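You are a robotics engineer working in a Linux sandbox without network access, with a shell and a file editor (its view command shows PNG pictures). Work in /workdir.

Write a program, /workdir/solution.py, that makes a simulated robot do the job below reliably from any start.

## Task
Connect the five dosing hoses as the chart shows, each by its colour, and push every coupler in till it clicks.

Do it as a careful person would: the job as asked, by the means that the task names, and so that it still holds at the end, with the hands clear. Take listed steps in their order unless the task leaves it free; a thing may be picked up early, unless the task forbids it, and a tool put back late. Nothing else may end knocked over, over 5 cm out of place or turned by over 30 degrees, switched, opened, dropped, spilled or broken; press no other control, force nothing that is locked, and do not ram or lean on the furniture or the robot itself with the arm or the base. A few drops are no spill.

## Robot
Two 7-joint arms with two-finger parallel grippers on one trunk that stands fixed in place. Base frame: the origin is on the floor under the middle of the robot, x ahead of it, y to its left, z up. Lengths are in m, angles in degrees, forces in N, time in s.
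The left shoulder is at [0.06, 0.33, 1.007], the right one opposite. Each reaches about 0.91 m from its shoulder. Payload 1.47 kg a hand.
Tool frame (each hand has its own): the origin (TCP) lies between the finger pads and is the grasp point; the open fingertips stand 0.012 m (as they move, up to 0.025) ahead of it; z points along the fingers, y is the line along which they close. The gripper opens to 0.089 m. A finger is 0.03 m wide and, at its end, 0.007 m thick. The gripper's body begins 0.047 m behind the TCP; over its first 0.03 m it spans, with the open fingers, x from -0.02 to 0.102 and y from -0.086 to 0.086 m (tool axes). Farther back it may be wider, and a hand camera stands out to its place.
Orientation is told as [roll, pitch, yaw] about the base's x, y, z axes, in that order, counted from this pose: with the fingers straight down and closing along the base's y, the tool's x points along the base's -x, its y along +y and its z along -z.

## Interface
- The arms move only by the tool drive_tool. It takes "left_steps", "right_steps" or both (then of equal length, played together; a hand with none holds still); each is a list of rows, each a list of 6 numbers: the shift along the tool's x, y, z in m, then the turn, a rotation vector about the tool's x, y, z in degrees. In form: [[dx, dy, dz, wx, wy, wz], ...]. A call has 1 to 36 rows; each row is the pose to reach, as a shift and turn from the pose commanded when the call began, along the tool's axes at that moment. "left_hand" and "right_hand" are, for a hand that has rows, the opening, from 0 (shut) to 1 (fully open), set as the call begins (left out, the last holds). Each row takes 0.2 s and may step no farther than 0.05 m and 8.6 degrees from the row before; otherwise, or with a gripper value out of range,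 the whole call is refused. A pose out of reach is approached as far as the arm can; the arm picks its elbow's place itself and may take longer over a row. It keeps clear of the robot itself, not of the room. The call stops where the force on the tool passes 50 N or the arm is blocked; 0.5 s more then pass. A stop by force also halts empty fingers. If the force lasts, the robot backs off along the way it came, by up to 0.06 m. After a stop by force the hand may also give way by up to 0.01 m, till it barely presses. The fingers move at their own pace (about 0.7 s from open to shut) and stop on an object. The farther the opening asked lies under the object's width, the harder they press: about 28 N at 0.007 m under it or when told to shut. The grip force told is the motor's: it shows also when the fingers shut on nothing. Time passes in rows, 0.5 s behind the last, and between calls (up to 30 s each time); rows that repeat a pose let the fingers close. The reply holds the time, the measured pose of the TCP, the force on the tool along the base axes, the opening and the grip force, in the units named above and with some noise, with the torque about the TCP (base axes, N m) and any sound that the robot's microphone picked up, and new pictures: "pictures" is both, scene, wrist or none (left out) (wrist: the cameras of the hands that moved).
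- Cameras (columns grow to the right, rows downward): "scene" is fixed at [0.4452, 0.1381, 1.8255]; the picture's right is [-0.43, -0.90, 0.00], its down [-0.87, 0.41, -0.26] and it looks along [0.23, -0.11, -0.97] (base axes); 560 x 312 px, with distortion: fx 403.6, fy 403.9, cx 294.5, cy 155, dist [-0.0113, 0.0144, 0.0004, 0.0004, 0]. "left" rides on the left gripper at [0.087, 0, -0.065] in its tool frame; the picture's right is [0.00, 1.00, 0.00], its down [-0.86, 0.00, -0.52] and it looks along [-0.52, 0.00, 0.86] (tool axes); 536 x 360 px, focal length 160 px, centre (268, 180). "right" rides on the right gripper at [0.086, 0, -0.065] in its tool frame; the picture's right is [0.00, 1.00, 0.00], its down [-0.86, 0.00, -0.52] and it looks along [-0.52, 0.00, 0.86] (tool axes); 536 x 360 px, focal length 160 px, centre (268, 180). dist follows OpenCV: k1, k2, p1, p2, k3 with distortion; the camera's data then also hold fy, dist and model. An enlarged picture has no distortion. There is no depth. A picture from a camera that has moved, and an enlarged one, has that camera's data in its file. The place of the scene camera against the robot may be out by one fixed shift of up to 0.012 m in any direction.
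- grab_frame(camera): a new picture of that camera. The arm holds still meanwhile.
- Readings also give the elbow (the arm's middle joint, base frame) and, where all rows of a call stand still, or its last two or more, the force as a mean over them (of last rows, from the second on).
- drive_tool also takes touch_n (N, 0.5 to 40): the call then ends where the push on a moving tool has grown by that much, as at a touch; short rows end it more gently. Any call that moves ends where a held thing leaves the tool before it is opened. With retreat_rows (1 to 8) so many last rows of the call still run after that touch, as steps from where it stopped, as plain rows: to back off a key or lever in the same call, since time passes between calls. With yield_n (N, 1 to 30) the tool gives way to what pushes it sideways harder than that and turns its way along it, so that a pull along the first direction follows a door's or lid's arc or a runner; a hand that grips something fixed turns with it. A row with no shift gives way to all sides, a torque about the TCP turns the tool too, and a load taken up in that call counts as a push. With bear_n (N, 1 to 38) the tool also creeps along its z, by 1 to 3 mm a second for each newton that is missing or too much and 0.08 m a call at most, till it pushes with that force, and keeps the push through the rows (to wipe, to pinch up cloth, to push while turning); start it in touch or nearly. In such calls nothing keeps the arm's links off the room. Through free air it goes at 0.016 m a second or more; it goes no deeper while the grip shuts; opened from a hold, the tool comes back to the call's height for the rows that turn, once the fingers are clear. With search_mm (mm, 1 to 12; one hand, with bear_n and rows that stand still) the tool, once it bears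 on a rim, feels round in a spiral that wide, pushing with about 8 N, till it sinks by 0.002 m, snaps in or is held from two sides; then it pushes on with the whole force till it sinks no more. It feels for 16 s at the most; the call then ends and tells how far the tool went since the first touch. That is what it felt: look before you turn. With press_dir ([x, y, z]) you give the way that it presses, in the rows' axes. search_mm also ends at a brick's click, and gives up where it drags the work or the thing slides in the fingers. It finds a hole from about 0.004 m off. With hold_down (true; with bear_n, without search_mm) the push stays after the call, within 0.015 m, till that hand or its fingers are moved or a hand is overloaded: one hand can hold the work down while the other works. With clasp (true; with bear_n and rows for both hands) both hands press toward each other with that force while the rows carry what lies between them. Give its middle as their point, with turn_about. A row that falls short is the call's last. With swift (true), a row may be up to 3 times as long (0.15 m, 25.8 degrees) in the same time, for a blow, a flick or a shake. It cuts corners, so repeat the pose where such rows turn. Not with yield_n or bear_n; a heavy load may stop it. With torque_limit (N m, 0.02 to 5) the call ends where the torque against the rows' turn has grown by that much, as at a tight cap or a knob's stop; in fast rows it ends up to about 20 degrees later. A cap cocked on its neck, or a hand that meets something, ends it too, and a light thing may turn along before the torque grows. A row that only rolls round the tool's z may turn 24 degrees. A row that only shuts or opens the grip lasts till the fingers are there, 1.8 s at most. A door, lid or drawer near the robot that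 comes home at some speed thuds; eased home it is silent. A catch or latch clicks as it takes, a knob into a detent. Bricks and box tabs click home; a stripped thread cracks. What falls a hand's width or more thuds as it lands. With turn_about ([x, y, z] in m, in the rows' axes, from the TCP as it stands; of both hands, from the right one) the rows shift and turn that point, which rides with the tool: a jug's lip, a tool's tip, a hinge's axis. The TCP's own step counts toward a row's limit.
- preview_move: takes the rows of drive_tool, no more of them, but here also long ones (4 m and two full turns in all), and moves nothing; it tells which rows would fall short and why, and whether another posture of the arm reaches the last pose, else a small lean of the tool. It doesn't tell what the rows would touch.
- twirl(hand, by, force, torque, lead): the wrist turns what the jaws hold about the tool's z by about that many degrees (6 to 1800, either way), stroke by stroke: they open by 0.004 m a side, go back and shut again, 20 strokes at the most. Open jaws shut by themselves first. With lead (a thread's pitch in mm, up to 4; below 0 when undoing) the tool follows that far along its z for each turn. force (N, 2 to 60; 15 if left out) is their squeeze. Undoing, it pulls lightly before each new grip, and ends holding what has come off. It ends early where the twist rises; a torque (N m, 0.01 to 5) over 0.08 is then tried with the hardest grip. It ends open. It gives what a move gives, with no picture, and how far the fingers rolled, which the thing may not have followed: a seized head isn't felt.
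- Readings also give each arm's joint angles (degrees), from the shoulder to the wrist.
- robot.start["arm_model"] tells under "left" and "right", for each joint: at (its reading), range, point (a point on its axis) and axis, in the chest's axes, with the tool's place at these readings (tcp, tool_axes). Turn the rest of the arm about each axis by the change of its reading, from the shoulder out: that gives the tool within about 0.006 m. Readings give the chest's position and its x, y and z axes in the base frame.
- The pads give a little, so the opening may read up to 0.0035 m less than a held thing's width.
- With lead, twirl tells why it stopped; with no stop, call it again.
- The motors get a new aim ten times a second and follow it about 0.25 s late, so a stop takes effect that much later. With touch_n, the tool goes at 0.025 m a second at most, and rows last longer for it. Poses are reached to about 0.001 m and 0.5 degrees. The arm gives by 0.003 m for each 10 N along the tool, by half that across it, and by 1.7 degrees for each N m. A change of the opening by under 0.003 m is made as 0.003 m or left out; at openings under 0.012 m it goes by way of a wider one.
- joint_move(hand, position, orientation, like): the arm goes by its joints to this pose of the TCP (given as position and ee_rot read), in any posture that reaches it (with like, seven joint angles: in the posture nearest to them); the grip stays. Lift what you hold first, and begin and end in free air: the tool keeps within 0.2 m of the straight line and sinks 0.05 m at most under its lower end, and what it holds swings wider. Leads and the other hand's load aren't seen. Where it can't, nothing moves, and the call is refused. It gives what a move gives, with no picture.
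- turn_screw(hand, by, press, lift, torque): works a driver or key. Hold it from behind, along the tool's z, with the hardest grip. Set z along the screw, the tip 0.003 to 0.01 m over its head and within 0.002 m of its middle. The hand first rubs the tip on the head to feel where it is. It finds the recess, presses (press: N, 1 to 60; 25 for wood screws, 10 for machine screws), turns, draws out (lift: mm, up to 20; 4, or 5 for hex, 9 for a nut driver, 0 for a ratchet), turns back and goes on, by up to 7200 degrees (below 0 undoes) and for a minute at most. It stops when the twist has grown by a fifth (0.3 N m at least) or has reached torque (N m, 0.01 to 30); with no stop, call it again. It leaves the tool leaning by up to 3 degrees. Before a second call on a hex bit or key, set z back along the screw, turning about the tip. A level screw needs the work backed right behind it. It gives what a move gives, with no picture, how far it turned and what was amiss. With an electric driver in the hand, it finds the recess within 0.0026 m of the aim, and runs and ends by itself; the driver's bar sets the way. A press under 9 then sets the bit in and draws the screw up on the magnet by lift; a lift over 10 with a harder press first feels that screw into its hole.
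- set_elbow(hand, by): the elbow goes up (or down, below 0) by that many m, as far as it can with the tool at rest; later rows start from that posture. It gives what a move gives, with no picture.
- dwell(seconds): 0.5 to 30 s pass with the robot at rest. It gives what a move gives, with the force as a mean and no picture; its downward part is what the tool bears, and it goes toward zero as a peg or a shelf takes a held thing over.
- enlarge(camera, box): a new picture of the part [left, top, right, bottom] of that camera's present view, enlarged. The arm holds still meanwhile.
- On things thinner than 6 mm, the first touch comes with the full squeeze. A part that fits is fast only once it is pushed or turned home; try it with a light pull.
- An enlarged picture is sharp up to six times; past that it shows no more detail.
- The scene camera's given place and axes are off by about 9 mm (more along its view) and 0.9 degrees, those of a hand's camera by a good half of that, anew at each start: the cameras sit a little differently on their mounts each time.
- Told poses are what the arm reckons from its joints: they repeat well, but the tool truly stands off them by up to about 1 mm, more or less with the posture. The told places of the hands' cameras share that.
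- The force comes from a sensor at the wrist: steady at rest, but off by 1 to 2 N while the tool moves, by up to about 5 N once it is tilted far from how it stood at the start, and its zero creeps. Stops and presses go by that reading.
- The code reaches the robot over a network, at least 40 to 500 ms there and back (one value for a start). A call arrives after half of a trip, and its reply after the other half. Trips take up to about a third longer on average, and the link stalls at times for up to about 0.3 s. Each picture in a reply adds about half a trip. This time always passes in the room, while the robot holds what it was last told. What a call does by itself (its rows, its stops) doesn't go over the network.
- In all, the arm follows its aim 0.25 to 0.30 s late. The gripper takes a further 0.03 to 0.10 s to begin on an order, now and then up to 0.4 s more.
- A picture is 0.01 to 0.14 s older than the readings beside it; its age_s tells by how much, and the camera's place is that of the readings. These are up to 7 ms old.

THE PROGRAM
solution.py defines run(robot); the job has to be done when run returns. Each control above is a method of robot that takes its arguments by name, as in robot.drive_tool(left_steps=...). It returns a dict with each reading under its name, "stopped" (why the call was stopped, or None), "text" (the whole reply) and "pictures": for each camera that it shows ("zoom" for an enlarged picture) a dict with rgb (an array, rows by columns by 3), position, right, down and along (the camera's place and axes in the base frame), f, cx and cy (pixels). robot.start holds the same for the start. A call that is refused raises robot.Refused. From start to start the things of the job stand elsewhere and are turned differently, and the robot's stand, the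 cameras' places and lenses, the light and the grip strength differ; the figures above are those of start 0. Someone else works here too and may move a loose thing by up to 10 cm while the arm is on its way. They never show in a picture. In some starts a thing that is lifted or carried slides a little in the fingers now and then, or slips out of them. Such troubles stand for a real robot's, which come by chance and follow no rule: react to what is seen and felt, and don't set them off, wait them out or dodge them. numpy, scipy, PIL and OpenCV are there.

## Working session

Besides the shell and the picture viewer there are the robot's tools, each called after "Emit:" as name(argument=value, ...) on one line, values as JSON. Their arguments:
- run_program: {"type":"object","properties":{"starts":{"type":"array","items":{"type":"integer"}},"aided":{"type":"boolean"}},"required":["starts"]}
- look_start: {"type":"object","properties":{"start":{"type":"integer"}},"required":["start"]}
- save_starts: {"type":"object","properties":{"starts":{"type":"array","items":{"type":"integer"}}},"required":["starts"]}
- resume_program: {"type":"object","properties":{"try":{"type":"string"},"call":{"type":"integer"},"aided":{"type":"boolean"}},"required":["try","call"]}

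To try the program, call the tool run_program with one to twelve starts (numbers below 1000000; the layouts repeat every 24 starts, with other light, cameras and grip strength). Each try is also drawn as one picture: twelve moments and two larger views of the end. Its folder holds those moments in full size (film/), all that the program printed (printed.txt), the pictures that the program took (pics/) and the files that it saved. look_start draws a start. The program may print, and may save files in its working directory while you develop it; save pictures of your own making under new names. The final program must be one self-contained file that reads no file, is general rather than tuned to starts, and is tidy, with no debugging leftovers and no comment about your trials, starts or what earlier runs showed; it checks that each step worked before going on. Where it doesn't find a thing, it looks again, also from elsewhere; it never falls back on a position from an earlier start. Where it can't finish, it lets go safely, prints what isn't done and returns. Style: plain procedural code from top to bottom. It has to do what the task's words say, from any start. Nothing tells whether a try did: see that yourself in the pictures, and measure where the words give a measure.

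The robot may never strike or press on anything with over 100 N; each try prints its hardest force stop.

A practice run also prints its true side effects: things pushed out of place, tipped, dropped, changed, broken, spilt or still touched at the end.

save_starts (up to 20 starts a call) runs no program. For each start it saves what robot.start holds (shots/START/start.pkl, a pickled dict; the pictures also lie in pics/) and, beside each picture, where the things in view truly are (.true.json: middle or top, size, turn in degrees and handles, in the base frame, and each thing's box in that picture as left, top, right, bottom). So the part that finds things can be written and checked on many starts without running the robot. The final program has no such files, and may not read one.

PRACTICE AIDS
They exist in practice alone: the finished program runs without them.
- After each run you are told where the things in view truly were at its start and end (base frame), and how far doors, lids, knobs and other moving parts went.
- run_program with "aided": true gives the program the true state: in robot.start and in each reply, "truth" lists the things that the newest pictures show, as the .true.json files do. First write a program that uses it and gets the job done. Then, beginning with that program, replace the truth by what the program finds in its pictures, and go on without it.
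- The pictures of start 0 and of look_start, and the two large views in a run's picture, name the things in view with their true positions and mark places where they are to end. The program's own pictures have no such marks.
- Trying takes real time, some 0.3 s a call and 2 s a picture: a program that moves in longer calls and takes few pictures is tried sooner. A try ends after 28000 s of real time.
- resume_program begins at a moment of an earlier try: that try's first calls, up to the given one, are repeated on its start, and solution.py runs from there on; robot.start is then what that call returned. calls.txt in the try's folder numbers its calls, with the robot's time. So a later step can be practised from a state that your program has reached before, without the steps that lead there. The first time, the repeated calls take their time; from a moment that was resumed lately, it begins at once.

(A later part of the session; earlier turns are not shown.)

```bash
cd /workdir; ls; ls src dev | head -100; wc -l src/*; cat src/a_head.py src/b_move.py
```

```text
dev
pics
runs
shots
solution.py
src
start0
v
dev:
aid.py
base.py
cal0.pkl
cal15.pkl
cal23.pkl
cal9.pkl
e1.py
e2.py
e3.py
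e4.py
e5.py
edge.py
fake.py
free.pkl
freefit.pkl
held.pkl
hook.py
kin.py
kin2.py
lib.py
mk.sh
mont.py
show.sh
src_old
t1.py
t10.py
t11.py
t12.py
t13.py
t14.py
t15.py
t16.py
t17.py
t2.py
t20.py
t21.py
t22.py
t23.py
t24.py
t25.py
t26.py
t27.py
t3.py
t4.py
t5.py
t6.py
t7.py
t8.py
t9.py
util.py
x1.py
x2.py
x3.py
y1.py

src:
a_head.py
b_move.py
c_see.py
d_task.py
e_act.py
f_run.py
  132 src/a_head.py
  155 src/b_move.py
  398 src/c_see.py
  113 src/d_task.py
  322 src/e_act.py
   24 src/f_run.py
 1144 total
"""Connects the five dosing hoses as the chart shows and pushes every coupler home."""
from functools import lru_cache

import cv2
import numpy as np
from scipy import ndimage
from scipy.optimize import least_squares
from scipy.spatial.transform import Rotation as Rot

X, Y, Z = np.eye(3)
SIDE = {'left': 1, 'right': -1}
TOOL_DOWN = np.diag([-1.0, 1.0, -1.0])
HUES = {'yellow': (41, 72), 'blue': (211, 236), 'red': (-18, 11), 'purple': (252, 292), 'green': (115, 162)}

# A coupler, along its axis from its middle toward the nose: hose, ferrule, coloured hexagon, nose.
FERRULE_END, BODY_BACK, BODY_FRONT, NOSE_END = -0.027, -0.019, 0.013, 0.027
FLAT_RADIUS, CORNER_RADIUS = 0.008, 0.00924
HEXAGON = [(BODY_BACK, 0.0055), (-0.0149, CORNER_RADIUS), (0.0115, CORNER_RADIUS), (BODY_FRONT, 0.0078)]
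ROUND_RIMS = [(FERRULE_END, 0.003), (FERRULE_END, 0.0042), (BODY_BACK, 0.0048), (BODY_FRONT, 0.0036), (0.0261, 0.0031)]
PROFILE = np.array(ROUND_RIMS[:3] + HEXAGON + ROUND_RIMS[3:4] + [(0.025, 0.0036), (NOSE_END, 0.002), (NOSE_END, 0)])

# The fixed sockets from left to right (pump, injector block, water point), measured from the foot of the
# water point, and the solid parts of the dosing station as boxes in the same measure.
FIXED_SOCKETS = np.array([[-0.004, y, 0.0703] for y in (0.541, 0.469, 0.381, 0.309)]
                         + [[0.0, y, 0.0453] for y in (0.193, 0.140, 0.087)] + [[0.0, 0.0, 0.0703]])
TABLE = np.array([[-0.2, -0.07, -0.08], [0.45, 0.925, 0.0]])
FIXTURES = np.array([
    [[-0.040, 0.265, 0.0], [0.106, 0.585, 0.070]],    # pump
    [[0.035, 0.305, 0.0], [0.106, 0.545, 0.095]],     # its rotors
    [[-0.035, 0.060, 0.0], [0.025, 0.220, 0.045]],    # injector block
    [[0.025, 0.085, 0.0], [0.090, 0.195, 0.035]],     # its pipes
    [[-0.017, -0.012, 0.0], [0.017, 0.012, 0.070]],   # water point
    [[-0.012, -0.017, 0.0], [0.012, 0.017, 0.070]],
    [[0.130, -0.070, 0.0], [0.450, 0.600, 0.400]],    # room for the chart's stand
    [[-0.250, 0.930, -0.5], [0.450, 1.500, 0.190]],   # the machine beside the table
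])
CAN_COLOURS = {'yellow': (41, 72), 'blue': (190, 214)}
CAN_HEIGHT = 0.156
CAN_BOXES = np.array([[[-0.034, -0.058, -0.156], [0.125, 0.058, -0.020]], [[-0.024, -0.024, -0.03], [0.024, 0.024, 0.0]],
                      [[0.030, -0.025, -0.03], [0.125, 0.025, 0.012]]])
PLUGGED_BOX = np.array([[-0.009, -0.009, 0.0], [0.009, 0.009, 0.055]])

FINGER_END = 0.025
PICK_GAP, RELEASE_GAP, FULL_GAP = 0.023, 0.03, 0.089
GRIP_OFFSET = 0.009   # the middle of a held coupler lies this far ahead of the middle of the pads

# What is known so far: the robot's latest readings, the cameras' offsets, sockets, hoses.
S = {}


# ---------------------------------------------------------------- geometry

def unit(v):
    v = np.asarray(v, float)
    return v / np.linalg.norm(v, axis=-1, keepdims=True)


def turn(axis, degrees):
    return Rot.from_rotvec(np.multiply.outer(np.radians(degrees), axis)).as_matrix()


def angle_between(a, b):
    return np.degrees(np.arccos(np.clip(np.sum(unit(a) * unit(b), -1), -1, 1)))


def tool_frame(roll, pitch, yaw):
    return Rot.from_euler('xyz', [roll, pitch, yaw], degrees=True).as_matrix() @ TOOL_DOWN


def grip_frame(axis, side, lean):
    """Tool axes for a coupler with this axis, taken from that side, the fingers leaning to its nose."""
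    side = unit(side - np.dot(side, axis) * axis)
    cos, sin = np.cos(np.radians(lean)), np.sin(np.radians(lean))
    x, z = -axis * cos - side * sin, axis * sin - side * cos
    return np.column_stack([x, np.cross(z, x), z])


def between(start, end, share):
    """The pose that share of the way from one pose to another."""
    swing = Rot.from_matrix(start[1].T @ end[1]).as_rotvec()
    return start[0] + share * (end[0] - start[0]), start[1] @ Rot.from_rotvec(share * swing).as_matrix()


def swing_between(a, b):
    return np.degrees(Rot.from_matrix(a.T @ b).magnitude())


# ---------------------------------------------------------------- the arms

def forward(hand, joints):
    """TCP places, tool axes, joint points and joint axes for rows of joint angles."""
    model = S['arm_model'][hand]
    change = np.radians(np.atleast_2d(joints) - model['at'])
    rot, shift = np.tile(np.eye(3), (len(change), 1, 1)), np.tile(S['chest'], (len(change), 1))
    points, axes = [], []
    for point, axis, angle in zip(np.array(model['point']), unit(model['axis']), change.T[:, :, None, None]):
        points.append(rot @ point + shift)
        axes.append(rot @ axis)
        skew = np.cross(np.eye(3), axis)
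        rot = rot @ (np.eye(3) + np.sin(angle) * skew + (1 - np.cos(angle)) * skew @ skew)
        shift = points[-1] - rot @ point
    return rot @ model['tcp'] + shift, rot @ np.transpose(model['tool_axes']), np.stack(points, 1), np.stack(axes, 1)


def joint_limits(hand):
    low, high = np.transpose(S['arm_model'][hand]['range']) + [[4], [-4]]
    return np.maximum(low, [-120, -90, -80, 25, -85, -180, -180]), np.minimum(high, [120, 110, 80, 168, 85, 180, 180])


def inverse(hand, places, frames):
    """Joint angles (elbow up, forearm little rolled) for tool poses, and their strain: inf where out of reach."""
    places, frames = np.reshape(places, (-1, 3)), np.reshape(frames, (-1, 3, 3))
    count = len(places)
    places, frames = np.tile(places, (2, 1)), np.tile(frames, (2, 1, 1))
    joints = np.repeat([[0.0, 20, 0, 100, 0, 55, 0], [0.0, 30, 0, 115, 0, -35, 0]], count, 0)
    low, high = joint_limits(hand)
    for left in np.linspace(1, 0, 40):
        place, frame, points, axes = forward(hand, joints)
        miss = np.hstack([places - place, 0.3 * Rot.from_matrix(frames @ frame.transpose(0, 2, 1)).as_rotvec()])
        slope = np.concatenate([np.cross(axes, place[:, None] - points), 0.3 * axes], 2)
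        pull = (np.array([0, 0, 1, 0, 0.6, 0, 0]) * (0.08 * left ** 3 + 1e-4)) ** 2
        push = np.einsum('nij,nj->ni', slope, miss) - pull * np.radians(joints)
        slope[((joints <= low) & (push < 0)) | ((joints >= high) & (push > 0))] = 0
        push = np.einsum('nij,nj->ni', slope, miss) - pull * np.radians(joints)
        stiffness = slope @ slope.transpose(0, 2, 1) + np.diag(pull + 1e-4 * (left + 0.02))
        step = np.degrees(np.linalg.solve(stiffness, push[..., None])[..., 0])
        joints = np.clip(joints + step / np.maximum(1, np.abs(step).max(1, keepdims=True) / 25), low, high)
    strain = (joints[:, 2] / 60) ** 2 + (joints[:, 4] / 80) ** 2
    strain += (np.clip(1 - np.minimum(joints - low, high - joints) / 15, 0, 1) ** 2).sum(1)
    strain[np.linalg.norm(miss, axis=1) > 0.001] = np.inf
    best = strain.reshape(2, count).argmin(0) * count + np.arange(count)
    return joints[best], strain[best]


def note(reply):
    S['now'].update(reply)
    return reply


def tool_pose(hand):
    return np.array(S['now'][hand + '_position'], float), tool_frame(*S['now'][hand + '_ee_rot'])


@lru_cache
def hand_spheres(gap):
    """Spheres (x, y, z, radius) in the tool frame along the edges of fingers, linkage, body and camera."""
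    half = gap / 2
    finger = [[0.015, half, FINGER_END, 0], [0.015, half + 0.007, FINGER_END, 0], [0.015, half + 0.007, 0.016, 0],
              [0.015, half + 0.013, 0.014, 0], [0.015, half + 0.016, -0.022, 0.001],
              [0.019, 0.053 + 0.86 * min(half, 0.03), -0.045, 0.002], [0.022, 0.052, -0.065, 0.004],
              [0.04, 0.052, -0.15, 0.006]]
    edges = [np.multiply(finger, [x, y, 1, 1]) for x in (-1, 0, 1) for y in (-1, 1)]
    edges += [[[x, -0.052, -0.048, 0.003], [x, 0.052, -0.048, 0.003]] for x in (-0.022, 0.022)]
    edges += [[[-0.057, y, -0.086, 0.005], [-0.057, y, -0.122, 0.005]] for y in (-0.03, 0, 0.03)]
    edges += [[[0.04, 0, -0.1, 0.012], [0.094, 0, -0.083, 0.024]], [[0, 0, -0.16, 0.052], [0, 0, -0.27, 0.052]]]
    spheres = []
    for edge in edges:
        for a, b in zip(np.array(edge[:-1]), np.array(edge[1:])):
            spheres += list(np.linspace(a, b, 2 + int(np.linalg.norm(b - a) / (0.012 + 3 * a[3]))))
    return np.unique(np.round(spheres, 5), axis=0)


def fixture_boxes():
    boxes = list(S['foot'] + FIXTURES)
    for socket in S['sockets'][:2]:
        boxes += list(socket + CAN_BOXES) if np.isfinite(socket).all() else []
    return boxes


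def box_distance(points, boxes):
    """How far points lie from the nearest box; below zero inside one."""
    nearest = np.full(np.shape(points)[:-1], np.inf)
    for low, high in boxes:
        out = np.maximum(low - points, points - high)
        nearest = np.minimum(nearest, np.linalg.norm(np.maximum(out, 0), axis=-1) + np.minimum(out.max(-1), 0))
    return nearest


def clearance(points, radii):
    """For each row of spheres, the room to the table and the room to the things on it."""
    things = fixture_boxes() + [S['sockets'][i] + PLUGGED_BOX for i in S['plugged']]
    return ((box_distance(points, [S['foot'] + TABLE]) - radii).min(-1), (box_distance(points, things) - radii).min(-1))


def hand_clearance(places, frames, gap, held=None):
    spheres = hand_spheres(gap)
    if held:
        spheres = np.vstack([spheres, [*held['centre'] + (NOSE_END - 0.004) * held['axis'], 0.004]])
    return clearance(np.reshape(places, (-1, 1, 3)) + spheres[:, :3] @ np.reshape(frames, (-1, 3, 3)).transpose(0, 2, 1),
                     spheres[:, 3])


def forearm_clearance(hand, joints):
    points, axes = forward(hand, joints)[2:]
    wrist = points[:, 5:6] + axes[:, 5:6] * [[-0.03], [0.03]]
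    return np.min(clearance(np.hstack([wrist, np.linspace(points[:, 5], points[:, 3], 5, axis=1)]), 0.052), 0)


def arm_clearance(hand, joints, gap):
    if 'foot' not in S:
        return np.ones(len(joints))
    places, frames = forward(hand, joints)[:2]
    return np.min([*hand_clearance(places, frames, gap, S['held'].get(hand)), forearm_clearance(hand, joints)], 0)


def glide(hand, place, frame=None, gap=None, stride=0.04, **options):
    """A straight move of the tool; returns the reply."""
    start, axes = tool_pose(hand)
    swing = np.zeros(3) if frame is None else Rot.from_matrix(axes.T @ frame).as_rotvec(degrees=True)
    step = np.r_[axes.T @ (place - start), swing]
    count = int(min(35, 1 + max(np.linalg.norm(step[:3]) / stride, np.linalg.norm(swing) / 7)))
    rows = [(step * (i + 1) / count).tolist() for i in range(count)]
    if gap is not None:
        options[hand + '_hand'] = gap / FULL_GAP
    options[hand + '_steps'] = rows if 'touch_n' in options else rows + rows[-1:]
    reply = note(S['robot'].drive_tool(**options))
    if reply['stopped'] and 'touch_n' not in options:
        raise RuntimeError('the %s hand met something: %s' % (hand, reply['stopped']))
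    return reply


def set_gap(hand, gap):
    note(S['robot'].drive_tool(**{hand + '_steps': [[0.0] * 6] * 2, hand + '_hand': gap / FULL_GAP}))
    return S['now'][hand + '_finger_gap']


def shifted(hand, joints, place):
    """The posture with the TCP moved to a place by shoulder and elbow alone."""
    joints, free = np.array(joints, float), [0, 1, 3]
    for _ in range(8):
        (now,), _, (points,), (axes,) = forward(hand, joints)
        slope = np.cross(axes, now - points)[free]
        joints[free] += np.degrees(np.linalg.solve(slope @ slope.T + 1e-3 * np.eye(3), slope @ (place - now)))
    return np.clip(joints, *joint_limits(hand))


def hop(hand, goal, pose=None, stray=0.12, splits=3):
    """Goes by the joints to a posture, in as many hops as it takes to stay clear and near the straight line."""
    gap = S['now'][hand + '_finger_gap']
    path = np.linspace(S['now'][hand + '_joint angles'], goal, 15)
    places, frames = forward(hand, path)[:2]
    near = np.linalg.norm(places[:, None] - np.linspace(places[0], places[-1], 60), axis=2).min(1).max() < stray
    level = places[:, 2].min() > min(places[0, 2], places[-1, 2]) - min(0.03, stray / 2)
    room = arm_clearance(hand, path, gap)
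    if (near and level and room.min() > min(0.025, room[0] - 0.004, room[-1] - 0.004)) or not splits:
        if room.min() < min(0.001, room[0] - 0.003, room[-1] - 0.003):
            raise RuntimeError('no clear way for the %s arm' % hand)
        place, frame = pose or (places[-1], frames[-1])
        angles = Rot.from_matrix(frame @ TOOL_DOWN).as_euler('xyz', degrees=True)
        try:
            reply = note(S['robot'].joint_move(hand=hand, position=place.tolist(), orientation=angles.tolist(),
                                               like=goal.tolist()))
        except S['robot'].Refused:
            if not splits:
                return glide(hand, place, frame)
        else:
            if reply['stopped']:
                raise RuntimeError('the %s arm met something: %s' % (hand, reply['stopped']))
            return reply
    middles = [shifted(hand, path[7], (places[0] + places[-1]) / 2 + k * np.array([-0.006, 0, 0.012])) for k in range(8)]
    rooms = np.minimum(arm_clearance(hand, middles, gap), min(0.04, max(room[0], room[-1])))
    hop(hand, middles[rooms.argmax()], None, stray, splits - 1)
    return hop(hand, goal, pose, stray, splits - 1)


def travel(hand, place, frame, stray=0.12):
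    (goal,), (strain,) = inverse(hand, place, frame)
    if not np.isfinite(strain):
        raise RuntimeError('the %s arm does not reach %s' % (hand, np.round(place, 2)))
    hop(hand, goal, (np.array(place, float), frame), stray)


def facing(hand, place, pitch):
    """Tool axes that point straight away from the shoulder, raised by an angle from straight down, camera on top."""
    away = place - S['chest'] - S['arm_model'][hand]['point'][0]
    return tool_frame(0, pitch, 180 + np.degrees(np.arctan2(away[1], away[0])))


def park(hand):
    place = np.array([0.38, SIDE[hand] * 0.52, 1.06])
    if np.linalg.norm(tool_pose(hand)[0] - place) > 0.02:
        travel(hand, place, facing(hand, place, 15))


def use(hand):
    """Gets the other arm out of this one's way."""
    park('left' if hand == 'right' else 'right')
```

```bash
cd /workdir; cat src/c_see.py
```

```text
# ---------------------------------------------------------------- pictures

def project(picture, points):
    offset = np.asarray(points, float) - picture['position']
    depth = np.maximum(offset @ picture['along'], 1e-3)
    return np.stack([picture['cx'] - 0.5 + picture['f'] * (offset @ picture['right']) / depth,
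                     picture['cy'] - 0.5 + picture['f'] * (offset @ picture['down']) / depth], -1)


def rays(picture, pixels):
    """Directions through pixels, each one metre deep along the view."""
    slopes = (np.asarray(pixels, float) + 0.5 - [picture['cx'], picture['cy']]) / picture['f']
    return picture['along'] + slopes[..., :1] * picture['right'] + slopes[..., 1:] * picture['down']


def on_level(picture, pixels, height):
    ray = rays(picture, pixels)
    return picture['position'] + ray * (height - picture['position'][2]) / np.minimum(ray[..., 2:], -1e-3)


def sample(image, pixels):
    """Values of an image at pixels, zero outside of it."""
    return ndimage.map_coordinates(image, [pixels[..., 1], pixels[..., 0]], order=1, output=np.float32)


def in_view(picture, point, margin=5):
    size = np.array(picture['rgb'].shape[1::-1])
    return bool(np.all(np.abs(project(picture, point) - size / 2) < size / 2 - margin))


def remounted(picture, offset):
    """The picture with its camera shifted and turned on its mount."""
    axes = np.column_stack([picture['right'], picture['down'], picture['along']])
    right, down, along = (axes @ Rot.from_rotvec(offset[3:]).as_matrix()).T
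    return dict(picture, position=picture['position'] + axes @ offset[:3], right=right, down=down, along=along)


def rejointed(picture, offsets):
    """The picture with each joint of its arm turned by a small angle."""
    points, axes = picture['joints']
    rot = Rot.from_rotvec(offsets @ axes).as_matrix()
    return dict(picture, position=picture['position'] + offsets @ np.cross(axes, picture['position'] - points),
                **{key: rot @ picture[key] for key in ('right', 'down', 'along')})


def colour_cast(rgb):
    pixels = rgb[::4, ::4].reshape(-1, 3).astype(np.float32) + 1
    greys = pixels[(pixels.max(1) > 110) & (pixels.max(1) < 246) & (pixels.min(1) > 0.75 * pixels.max(1))]
    return np.median(greys / greys.mean(1, keepdims=True), 0) if len(greys) > 100 else np.ones(3, np.float32)


def wide_picture(hand, corrected=True):
    picture = dict(S['robot'].grab_frame(camera=hand)['pictures'][hand], hand=hand)
    S['cast'][hand] = picture['cast'] = colour_cast(picture['rgb'])
    S['lens'][hand] = picture, tool_pose(hand)
    picture['joints'] = [part[0] for part in forward(hand, S['now'][hand + '_joint angles'])[2:]]
    return remounted(picture, S['mount'][hand]) if corrected else picture


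def close_picture(hand, point, zoom):
    """An enlarged picture around a point in the room."""
    last, (old_place, old_frame) = S['lens'][hand]
    place, frame = tool_pose(hand)
    column, row = project(remounted(last, S['mount'][hand]), old_place + old_frame @ frame.T @ (point - place))
    height, width = last['rgb'].shape[:2]
    left = int(np.clip(column - width / zoom / 2, 0, width - width / zoom))
    top = int(np.clip(row - height / zoom / 2, 0, height - height / zoom))
    reply = S['robot'].enlarge(camera=hand, box=[left, top, left + int(width / zoom), top + int(height / zoom)])
    return remounted(dict(reply['pictures']['zoom'], hand=hand, cast=S['cast'][hand]), S['mount'][hand])


def colour_mask(picture, hues):
    if 'hsv' not in picture:
        balanced = cv2.GaussianBlur(picture['rgb'] / (255 * picture['cast']), (0, 0), 0.6).astype(np.float32)
        picture['hsv'] = cv2.cvtColor(balanced, cv2.COLOR_RGB2HSV)
    hue, saturation, value = np.moveaxis(picture['hsv'], 2, 0)
    return ((hue - hues[0]) % 360 < hues[1] - hues[0]) & (saturation > 0.29) & (saturation * value > 0.05)


def patch(picture, point, size=200, grain=0.0005):
    """The picture redrawn as if its camera looked straight at a point, with a fixed size of pixel there."""
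    along = unit(point - picture['position'])
    right = unit(np.cross(picture['down'], along))
    view = dict(position=picture['position'], along=along, right=right, down=np.cross(along, right), cx=size / 2,
                cy=size / 2, f=np.linalg.norm(point - picture['position']) / grain, grain=grain, cast=picture['cast'])
    pixels = project(picture, view['position'] + rays(view, np.moveaxis(np.mgrid[:size, :size][::-1], 0, 2)))
    return dict(view, rgb=cv2.remap(picture['rgb'], pixels.astype(np.float32), None, cv2.INTER_CUBIC))


# ---------------------------------------------------------------- sockets

def socket_pixels(picture, height, low, high):
    """Pixels and scores of small dark or glinting discs on a level, between two corners on it."""
    xs, ys = np.meshgrid(np.arange(low[0], high[0], 0.001), np.arange(low[1], high[1], 0.001), indexing='ij')
    pixels = project(picture, np.stack([xs, ys, np.full_like(xs, height)], -1)).astype(np.float32)
    grey = cv2.remap(picture['rgb'], pixels, None, cv2.INTER_CUBIC).max(2).astype(np.float32)
    core, soft = cv2.GaussianBlur(grey, (0, 0), 1.4), cv2.GaussianBlur(grey, (0, 0), 0.8)
    ring = np.stack([np.roll(soft, np.round(7 * np.array([np.cos(t), np.sin(t)])).astype(int), (0, 1))
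                     for t in np.arange(12) * np.pi / 6])
    darkest, usual, brightest = ring.min(0), np.median(ring, 0), ring.max(0)
    score = (np.maximum(darkest - core, core - brightest) - 0.3 * (brightest - darkest)) / (np.maximum(usual, core) + 25)
    peaks = (score == ndimage.maximum_filter(score, 9)) & (score > 0.12)
    di, dj = np.mgrid[-6:7, -6:7]
    found = []
    for i, j in np.argwhere(peaks[8:-8, 8:-8]) + 8:
        share = (grey[i - 6:i + 7, j - 6:j + 7] - usual[i, j]) / (core[i, j] - usual[i, j])
        weight = np.clip(share - 0.35, 0, 0.5) * (di ** 2 + dj ** 2 <= 36) + 1e-9
        shift = 0.001 * np.array([(weight * di).sum(), (weight * dj).sum()]) / weight.sum()
        spot = np.array([xs[i, j] + shift[0], ys[i, j] + shift[1], height])
        if angle_between(picture['position'] - spot, Z) < 60:
            found.append([*project(picture, spot), score[i, j]])
    return np.reshape(found, (-1, 3))


def locate_station(pictures):
    """Finds the row of fixed sockets in uncorrected pictures, and with it how the hand cameras sit on their mounts."""
    spots = [socket_pixels(picture, 0.8, (0.6, -0.7), (0.9, 0.45))[:, :2] for picture in pictures]
    best = (0, None)
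    for height in np.arange(0.70, 0.785, 0.01):
        feet = np.vstack([on_level(picture, pixels, height + socket[2]) - socket
                          for picture, pixels in zip(pictures, spots) for socket in FIXED_SOCKETS])
        votes = [np.exp(-np.sum((feet - foot) ** 2, 1) / 0.009 ** 2).sum() for foot in feet]
        if votes and max(votes) > best[0]:
            best = max(votes), feet[np.argmax(votes)]
    if best[1] is None:
        return False

    def unpack(values):
        mounts, offsets = {'left': values[4:10], 'right': values[17:23]}, {'left': values[10:17], 'right': values[23:]}
        views = [rejointed(remounted(view, mounts[view['hand']]), offsets[view['hand']]) for view in pictures]
        return values[:3] + FIXED_SOCKETS @ turn(Z, np.degrees(values[3])).T, mounts, views

    def misses(values):
        sockets, _, views = unpack(values)
        seen = [(project(views[k], sockets[i]) - pixel) / 0.3 for k, i, pixel in sights]
        return np.r_[np.ravel(seen), values[3:] / spread]

    spread = np.r_[0.005, np.tile([0.005, 0.005, 0.008] + [0.007] * 3 + [0.001] * 7, 2)]
    values = np.r_[best[1], np.zeros(len(spread))]
    for tolerance in (0.018, 0.006, 0.003):
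        sockets, mounts, views = unpack(values)
        sights = []
        for k, i in np.ndindex(len(views), len(sockets)):
            gaps = np.linalg.norm(on_level(views[k], spots[k], sockets[i, 2]) - sockets[i], axis=1)
            if len(gaps) and gaps.min() < tolerance:
                sights.append((k, i, spots[k][gaps.argmin()]))
        values = least_squares(misses, values, loss='soft_l1', x_scale=0.001, max_nfev=40).x
    seen_by = np.bincount([k for k, _, _ in sights], minlength=len(pictures))
    good_views = [picture['hand'] for picture, count in zip(pictures, seen_by) if count >= 2]
    if len({i for _, i, _ in sights}) < 7 or min(good_views.count(picture['hand']) for picture in pictures) < 3:
        return False
    S['foot'] = values[:3]
    S['sockets'][2:], S['mount'], _ = unpack(values)
    return True


def can_socket(picture, colour):
    """The socket in the white cap of the can of this colour, or None."""
    height, foot = S['foot'][2] + CAN_HEIGHT, S['foot']
    paint = colour_mask(picture, CAN_COLOURS[colour]).astype(np.float32)
    white = (picture['hsv'][..., 1] < 0.22).astype(np.float32) * (picture['hsv'][..., 2] > 0.35)
    circle = turn(Z, np.arange(0, 360, 15.0)) @ X
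    best = (0.0, None)
    for *pixel, score in socket_pixels(picture, height, foot[:2] + [-0.2, 0.45], foot[:2] + [0.25, 1.0]):
        spot = on_level(picture, pixel, height)
        cap = sample(white, project(picture, spot + 0.015 * circle)).mean()
        can = sample(paint, project(picture, spot + 0.036 * circle - 0.022 * Z)).mean()
        if cap > 0.8 and can > 0.4 and score > best[0]:
            best = score, spot
    return best[1]


# ---------------------------------------------------------------- the chart

def read_chart(picture):
    """For each colour its two sockets, counted from the left: the chart's lines as they leave the row of terminals."""
    labels = sum((k + 1) * colour_mask(picture, hues).astype(np.uint8) for k, hues in enumerate(HUES.values()))
    height, width = labels.shape
    votes = {}
    for slope in np.arange(-0.3, 0.3, 0.012):
        sheared = cv2.warpAffine(labels, np.array([[1, 0, 0], [-slope, 1, slope * width / 2]]), (width, height),
                                 flags=cv2.INTER_NEAREST)
        for row in sheared[np.all([(sheared == k + 1).any(1) for k in range(len(HUES))], 0)]:
            edges = np.flatnonzero(np.diff(row, prepend=0, append=0))
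            strokes = [(row[a], (a + b) / 2) for a, b in zip(edges[:-1], edges[1:]) if row[a] and 2 <= b - a <= 12]
            for k in range(len(strokes) - 9):
                colours, columns = zip(*strokes[k:k + 10])
                gaps = np.diff(columns)
                if all(colours.count(c) == 2 for c in colours) and gaps.max() < 2 * gaps.min():
                    votes[colours] = votes.get(colours, 0) + 1
    order = max(votes, key=votes.get, default=None)
    if order is None or votes[order] < max(4, 0.8 * sum(votes.values())):
        return None
    return {colour: [i for i, c in enumerate(order) if c == k + 1] for k, colour in enumerate(HUES)}


# ---------------------------------------------------------------- couplers

def ring(radius, along, count=6):
    angles = np.arange(count) * 2 * np.pi / count
    return np.column_stack([radius * np.cos(angles), radius * np.sin(angles), np.full(count, along)])


BODY = np.vstack([ring(radius, along) for along, radius in HEXAGON])
FERRULE = np.vstack([ring(0.005, BODY_BACK, 8), ring(0.0045, FERRULE_END, 8)])
NOSE = np.vstack([ring(0.0038, BODY_FRONT, 8), ring(0.0038, NOSE_END, 8)])
HOSE_STUB = np.vstack([ring(0.003, FERRULE_END, 8), ring(0.003, FERRULE_END - 0.016, 8)])


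def axes_along(axis):
    """Axes for a coupler, the last toward its nose."""
    across = unit(np.cross(Z + 1e-6 * X, axis))
    return np.column_stack([np.cross(across, axis), across, axis])


def coupler_patch(picture, centre, colour):
    view = patch(picture, centre)
    mask = cv2.morphologyEx(colour_mask(view, HUES[colour]).astype(np.uint8), cv2.MORPH_CLOSE, np.ones((3, 3)))
    inside, outside = (cv2.distanceTransform(m, cv2.DIST_L2, 5) for m in (mask, 1 - mask))
    depth = np.clip(inside - outside + 0.5 - mask, -30, 30) * view['grain']
    return dict(view, mask=mask > 0, depth=cv2.GaussianBlur(depth, (0, 0), 1))


def silhouette(view, centre, axes, parts):
    """An image of convex parts of a coupler, painted in the given order with the given values."""
    image = np.zeros(view['mask'].shape, np.uint8)
    for corners, value in parts:
        outline = cv2.convexHull(np.round(8 * project(view, centre + corners @ axes.T)).astype(np.int32))
        cv2.fillConvexPoly(image, outline, value, shift=3)
    return image


def likeness(view, centre, axes):
    """How well a coupler so placed explains the colour in and just around its outline, from 0 to 1."""
    parts = [(NOSE, 0), (BODY, 1), (FERRULE, 0), (HOSE_STUB, 1)]
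    drawn = silhouette(view, centre, axes, parts if axes[:, 2] @ view['along'] > 0 else parts[::-1])
    around = cv2.dilate(drawn, np.ones((15, 15), np.uint8)) > 0
    return (view['mask'] & (drawn > 0)).sum() / max(1, ((view['mask'] & around) | (drawn > 0)).sum())


def outline_points(view, centre, axes):
    """Points of the hexagon, in its own axes, that lie on its free outline."""
    hull = BODY[cv2.convexHull(project(view, centre + BODY @ axes.T).astype(np.float32), returnPoints=False)[:, 0]]
    points = np.vstack([np.linspace(a, b, 2 + int(np.linalg.norm(b - a) / 0.004))[:-1]
                        for a, b in zip(hull, np.roll(hull, -1, 0))])
    behind = axes[:, 2] @ view['along'] > 0
    cover = silhouette(view, centre, axes, [(FERRULE, 1), (HOSE_STUB, 1)] if behind else [(NOSE, 1), (HOSE_STUB, 1)])
    return points[sample(cv2.dilate(cover, np.ones((3, 3), np.uint8)), project(view, centre + points @ axes.T)) < 0.5]


def placed(centre, axes, **more):
    return dict(centre=centre, axes=axes, axis=axes[:, 2], **more)


def fit_outline(views, centre, axis):
    """Moves a coupler till its outline lies on the edge of its colour."""
    def moved(values):
        return centre + values[:3], Rot.from_rotvec(values[3:]).as_matrix() @ axes_along(axis)

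    def misses(values):
        place, turned = moved(values)
        edges = [sample(view['depth'], project(view, place + points @ turned.T)) for view, points in zip(views, outlines)]
        edges = np.concatenate(edges) / 0.0006
        return np.r_[np.sign(edges) * np.sqrt(np.log1p(edges ** 2)), values[:3] / 0.01, values[3:] / 0.7]

    def slopes(values):
        return np.column_stack([(misses(values + step) - misses(values - step)) / (2 * step.sum())
                                for step in np.diag([1e-4] * 3 + [6e-3] * 3)])

    values = np.zeros(6)
    for _ in range(3):
        outlines = [outline_points(view, *moved(values)) for view in views]
        values = least_squares(misses, values, slopes, x_scale=[0.001] * 3 + [0.06] * 3, max_nfev=8).x
    return placed(*moved(values), match=np.mean([likeness(view, *moved(values)) for view in views]))


@lru_cache
def edge_marks():
    """Points on the edges of a coupler, in its own axes, and the way the edge runs at each."""
    rims = [*BODY.reshape(4, 6, 3)[1:], *(ring(radius, along, 14) for along, radius in ROUND_RIMS)]
    lines = [*zip(BODY[:12], BODY[6:18]), *(line for rim in rims for line in zip(rim, np.roll(rim, 1, 0)))]
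    marks = [(point, unit(b - a)) for a, b in lines
             for point in np.linspace(a, b, 3 + 2 * int(np.linalg.norm(b - a) / 0.0028))[1::2]]
    return np.transpose(marks, (1, 0, 2))


def visible_marks(view, centre, axes):
    """The marks that the coupler itself does not hide."""
    points, ways = edge_marks()
    sights = points + np.geomspace(0.0005, 0.035, 14)[:, None, None] * unit((view['position'] - centre) @ axes - points)
    to_flats = np.abs(sights[..., :2] @ ring(CORNER_RADIUS / FLAT_RADIUS, 0, 12)[1:6:2, :2].T).max(-1)
    on_hexagon = (sights[..., 2] > BODY_BACK) & (sights[..., 2] < BODY_FRONT)
    outward = np.where(on_hexagon, to_flats, np.linalg.norm(sights[..., :2], axis=-1))
    seen = (outward > np.interp(sights[..., 2], *PROFILE.T) - 0.00005).all(0)
    return points[seen], ways[seen]


def edge_image(view):
    """For each pixel the direction of its edge as a tensor, faint edges made as strong as sharp ones."""
    image = np.log(cv2.GaussianBlur(view['rgb'].astype(np.float32), (0, 0), 1) + 25)
    across, down = (cv2.Sobel(image, -1, *way, scale=1 / 8) for way in ((1, 0), (0, 1)))
    tensor = np.dstack([(down * down).sum(2), -2 * (across * down).sum(2), (across * across).sum(2)])
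    return tensor / (cv2.dilate(tensor[..., 0] + tensor[..., 2], np.ones((5, 5))) + 0.008 ** 2)[..., None]


def edge_support(view, image, centres, axes):
    """For rows of like poses, how much of the coupler's edges lies on edges of the picture."""
    points, ways = visible_marks(view, centres.mean(0), axes.mean(0))
    points, ways = centres[:, None] + points @ axes.transpose(0, 2, 1), ways @ axes.transpose(0, 2, 1)
    pixels = project(view, points)
    dx, dy = np.moveaxis(project(view, points + view['grain'] * ways) - pixels, 2, 0)
    tensor, length = cv2.remap(image, pixels.astype(np.float32), None, cv2.INTER_LINEAR), np.hypot(dx, dy) + 1e-6
    return ((tensor[..., 0] * dx * dx + tensor[..., 1] * dx * dy + tensor[..., 2] * dy * dy) / length - 0.15 * length).sum(1)


def fit_edges(pictures, colour, coupler, trust_axes, shifts, turns):
    """Moves a coupler till its edges lie on those in the pictures; shifts and turns tell how far it may well be off."""
    views = [patch(picture, coupler['centre'], 260, 0.0003) for picture in pictures]
    images = [edge_image(view) for view in views]
    stages = [[cv2.GaussianBlur(image, (0, 0), blur) for image in images] for blur in np.geomspace(1.5, 0.4, 8)]
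    random, fits = np.random.default_rng(len(S['tried'])), []
    for roll in range(0, 60, 10):
        values = random.normal(size=(2000, 7)) * random.choice([1, 1, 2], (2000, 1))
        for stage in stages:
            centres = coupler['centre'] + values[:, :3] * shifts @ trust_axes.T
            axes = (Rot.from_rotvec(values[:, 3:6] * turns @ trust_axes.T, degrees=True).as_matrix()
                    @ coupler['axes'] @ turn(Z, roll + 3 * values[:, 6]))
            merits = sum(edge_support(view, image, centres, axes) for view, image in zip(views, stage))
            merits = (merits - 0.1 * (values[:, :6] ** 2).sum(1)) / len(views)
            order = np.argsort(-merits)[:10]
            scatter = random.multivariate_normal(np.zeros(7), 0.3 * np.cov(values[order].T) + 0.003 * np.eye(7), 110)
            values = np.vstack([values[order], np.tile(values[order], (11, 1)) + scatter])
        fits.append(placed(centres[order[:5]].mean(0), Rot.from_matrix(axes[order[:5]]).mean().as_matrix(), edges=merits.max()))
    best = max(fits, key=lambda fit: fit['edges'])
    matches = [likeness(coupler_patch(picture, best['centre'], colour), best['centre'], best['axes']) for picture in pictures]
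    return dict(best, match=np.mean(matches))


def outline_fits(pictures, colour, centre):
    """Rough poses of a coupler of this colour near a point, from pictures taken at different places, the best first."""
    views = [coupler_patch(picture, centre, colour) for picture in pictures]
    steps = np.arange(150) + 0.5
    heights = 1 - 2 * steps / len(steps)
    ways = np.column_stack([*(np.sqrt(1 - heights ** 2) * [np.cos(2.4 * steps), np.sin(2.4 * steps)]), heights])
    scores = np.array([sum(likeness(view, centre + 0.003 * way, axes_along(way)) for view in views) for way in ways])
    first = ways[scores.argmax()]
    second = ways[np.where(angle_between(ways, first) > 50, scores, 0).argmax()]
    return sorted((fit_outline(views, centre + 0.003 * way, way) for way in (first, second)), key=lambda fit: -fit['match'])


def measure_coupler(pictures, colour, centre):
    """The pose of a coupler of this colour near a point, from enlarged pictures."""
    rough = outline_fits(pictures, colour, centre)
    fits = [fit_edges(pictures, colour, fit, np.eye(3), [0.0008] * 3, [3.5] * 3) for fit in rough
            if fit['match'] > max(0.5, rough[0]['match'] - 0.12)]
    return max(fits, key=lambda fit: fit['edges'], default=dict(rough[0], edges=0))


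def thick_spots(picture, colour):
    """Pixels where this colour is thicker than a hose and thinner than a can, with half the thickness in pixels."""
    mask = cv2.resize(colour_mask(picture, HUES[colour]).astype(np.uint8), None, fx=2, fy=2)
    thickness = cv2.distanceTransform(cv2.morphologyEx(mask, cv2.MORPH_CLOSE, np.ones((3, 3))), cv2.DIST_L2, 5) / 2
    expected = FLAT_RADIUS * picture['f'] / (picture['position'][2] - S['foot'][2])
    smooth = cv2.GaussianBlur(thickness ** 2, (0, 0), 1.6 * expected)
    peaks = (smooth == cv2.dilate(smooth, np.ones((int(4 * expected),) * 2))) & (smooth > 0)
    peaks = np.argwhere(peaks & (thickness > 0.3 * expected) & (thickness < 3 * expected))
    return (peaks[:, ::-1] - 0.5) / 2, thickness[peaks[:, 0], peaks[:, 1]]


def could_be_loose(point):
    low, high = S['foot'] + TABLE
    return (np.all(point > low - [0.08, 0.06, 0.05]) and np.all(point < high + [-0.2, 0.02, 0.22])
            and box_distance(point, fixture_boxes()) > 0.002
            and all(np.linalg.norm(point - S['sockets'][i] - 0.016 * Z) > 0.014 for i in S['plugged']))


def coupler_spots(pictures, colour, wanted):
    """Wanted places where pictures from at least two sides show a lump of this colour, the best seen first."""
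    spots = [(k, ray, half / picture['f']) for k, picture in enumerate(pictures)
             for pixels, halves in [thick_spots(picture, colour)] for ray, half in zip(rays(picture, pixels), halves)]
    crossings = []
    for n, (k, ray, half) in enumerate(spots):
        for j, other, other_half in spots[:n]:
            if j != k and 12 < angle_between(ray, other) < 110:
                eye, other_eye = pictures[k]['position'], pictures[j]['position']
                depths = np.linalg.lstsq(np.column_stack([ray, -other]), other_eye - eye, rcond=None)[0]
                a, b, radii = eye + depths[0] * ray, other_eye + depths[1] * other, depths * [half, other_half]
                if np.linalg.norm(a - b) < 0.007 and 0.0048 < radii.min() and radii.max() < 0.014:
                    crossings.append((a + b) / 2)
    crossings = np.reshape([point for point in crossings if wanted(point)], (-1, 3))
    found = []
    while len(crossings):
        close = np.linalg.norm(crossings[:, None] - crossings, axis=2) < 0.01
        found.append(np.median(crossings[close[close.sum(1).argmax()]], 0))
        crossings = crossings[np.linalg.norm(crossings - found[-1], axis=1) > 0.02]
    return found
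```

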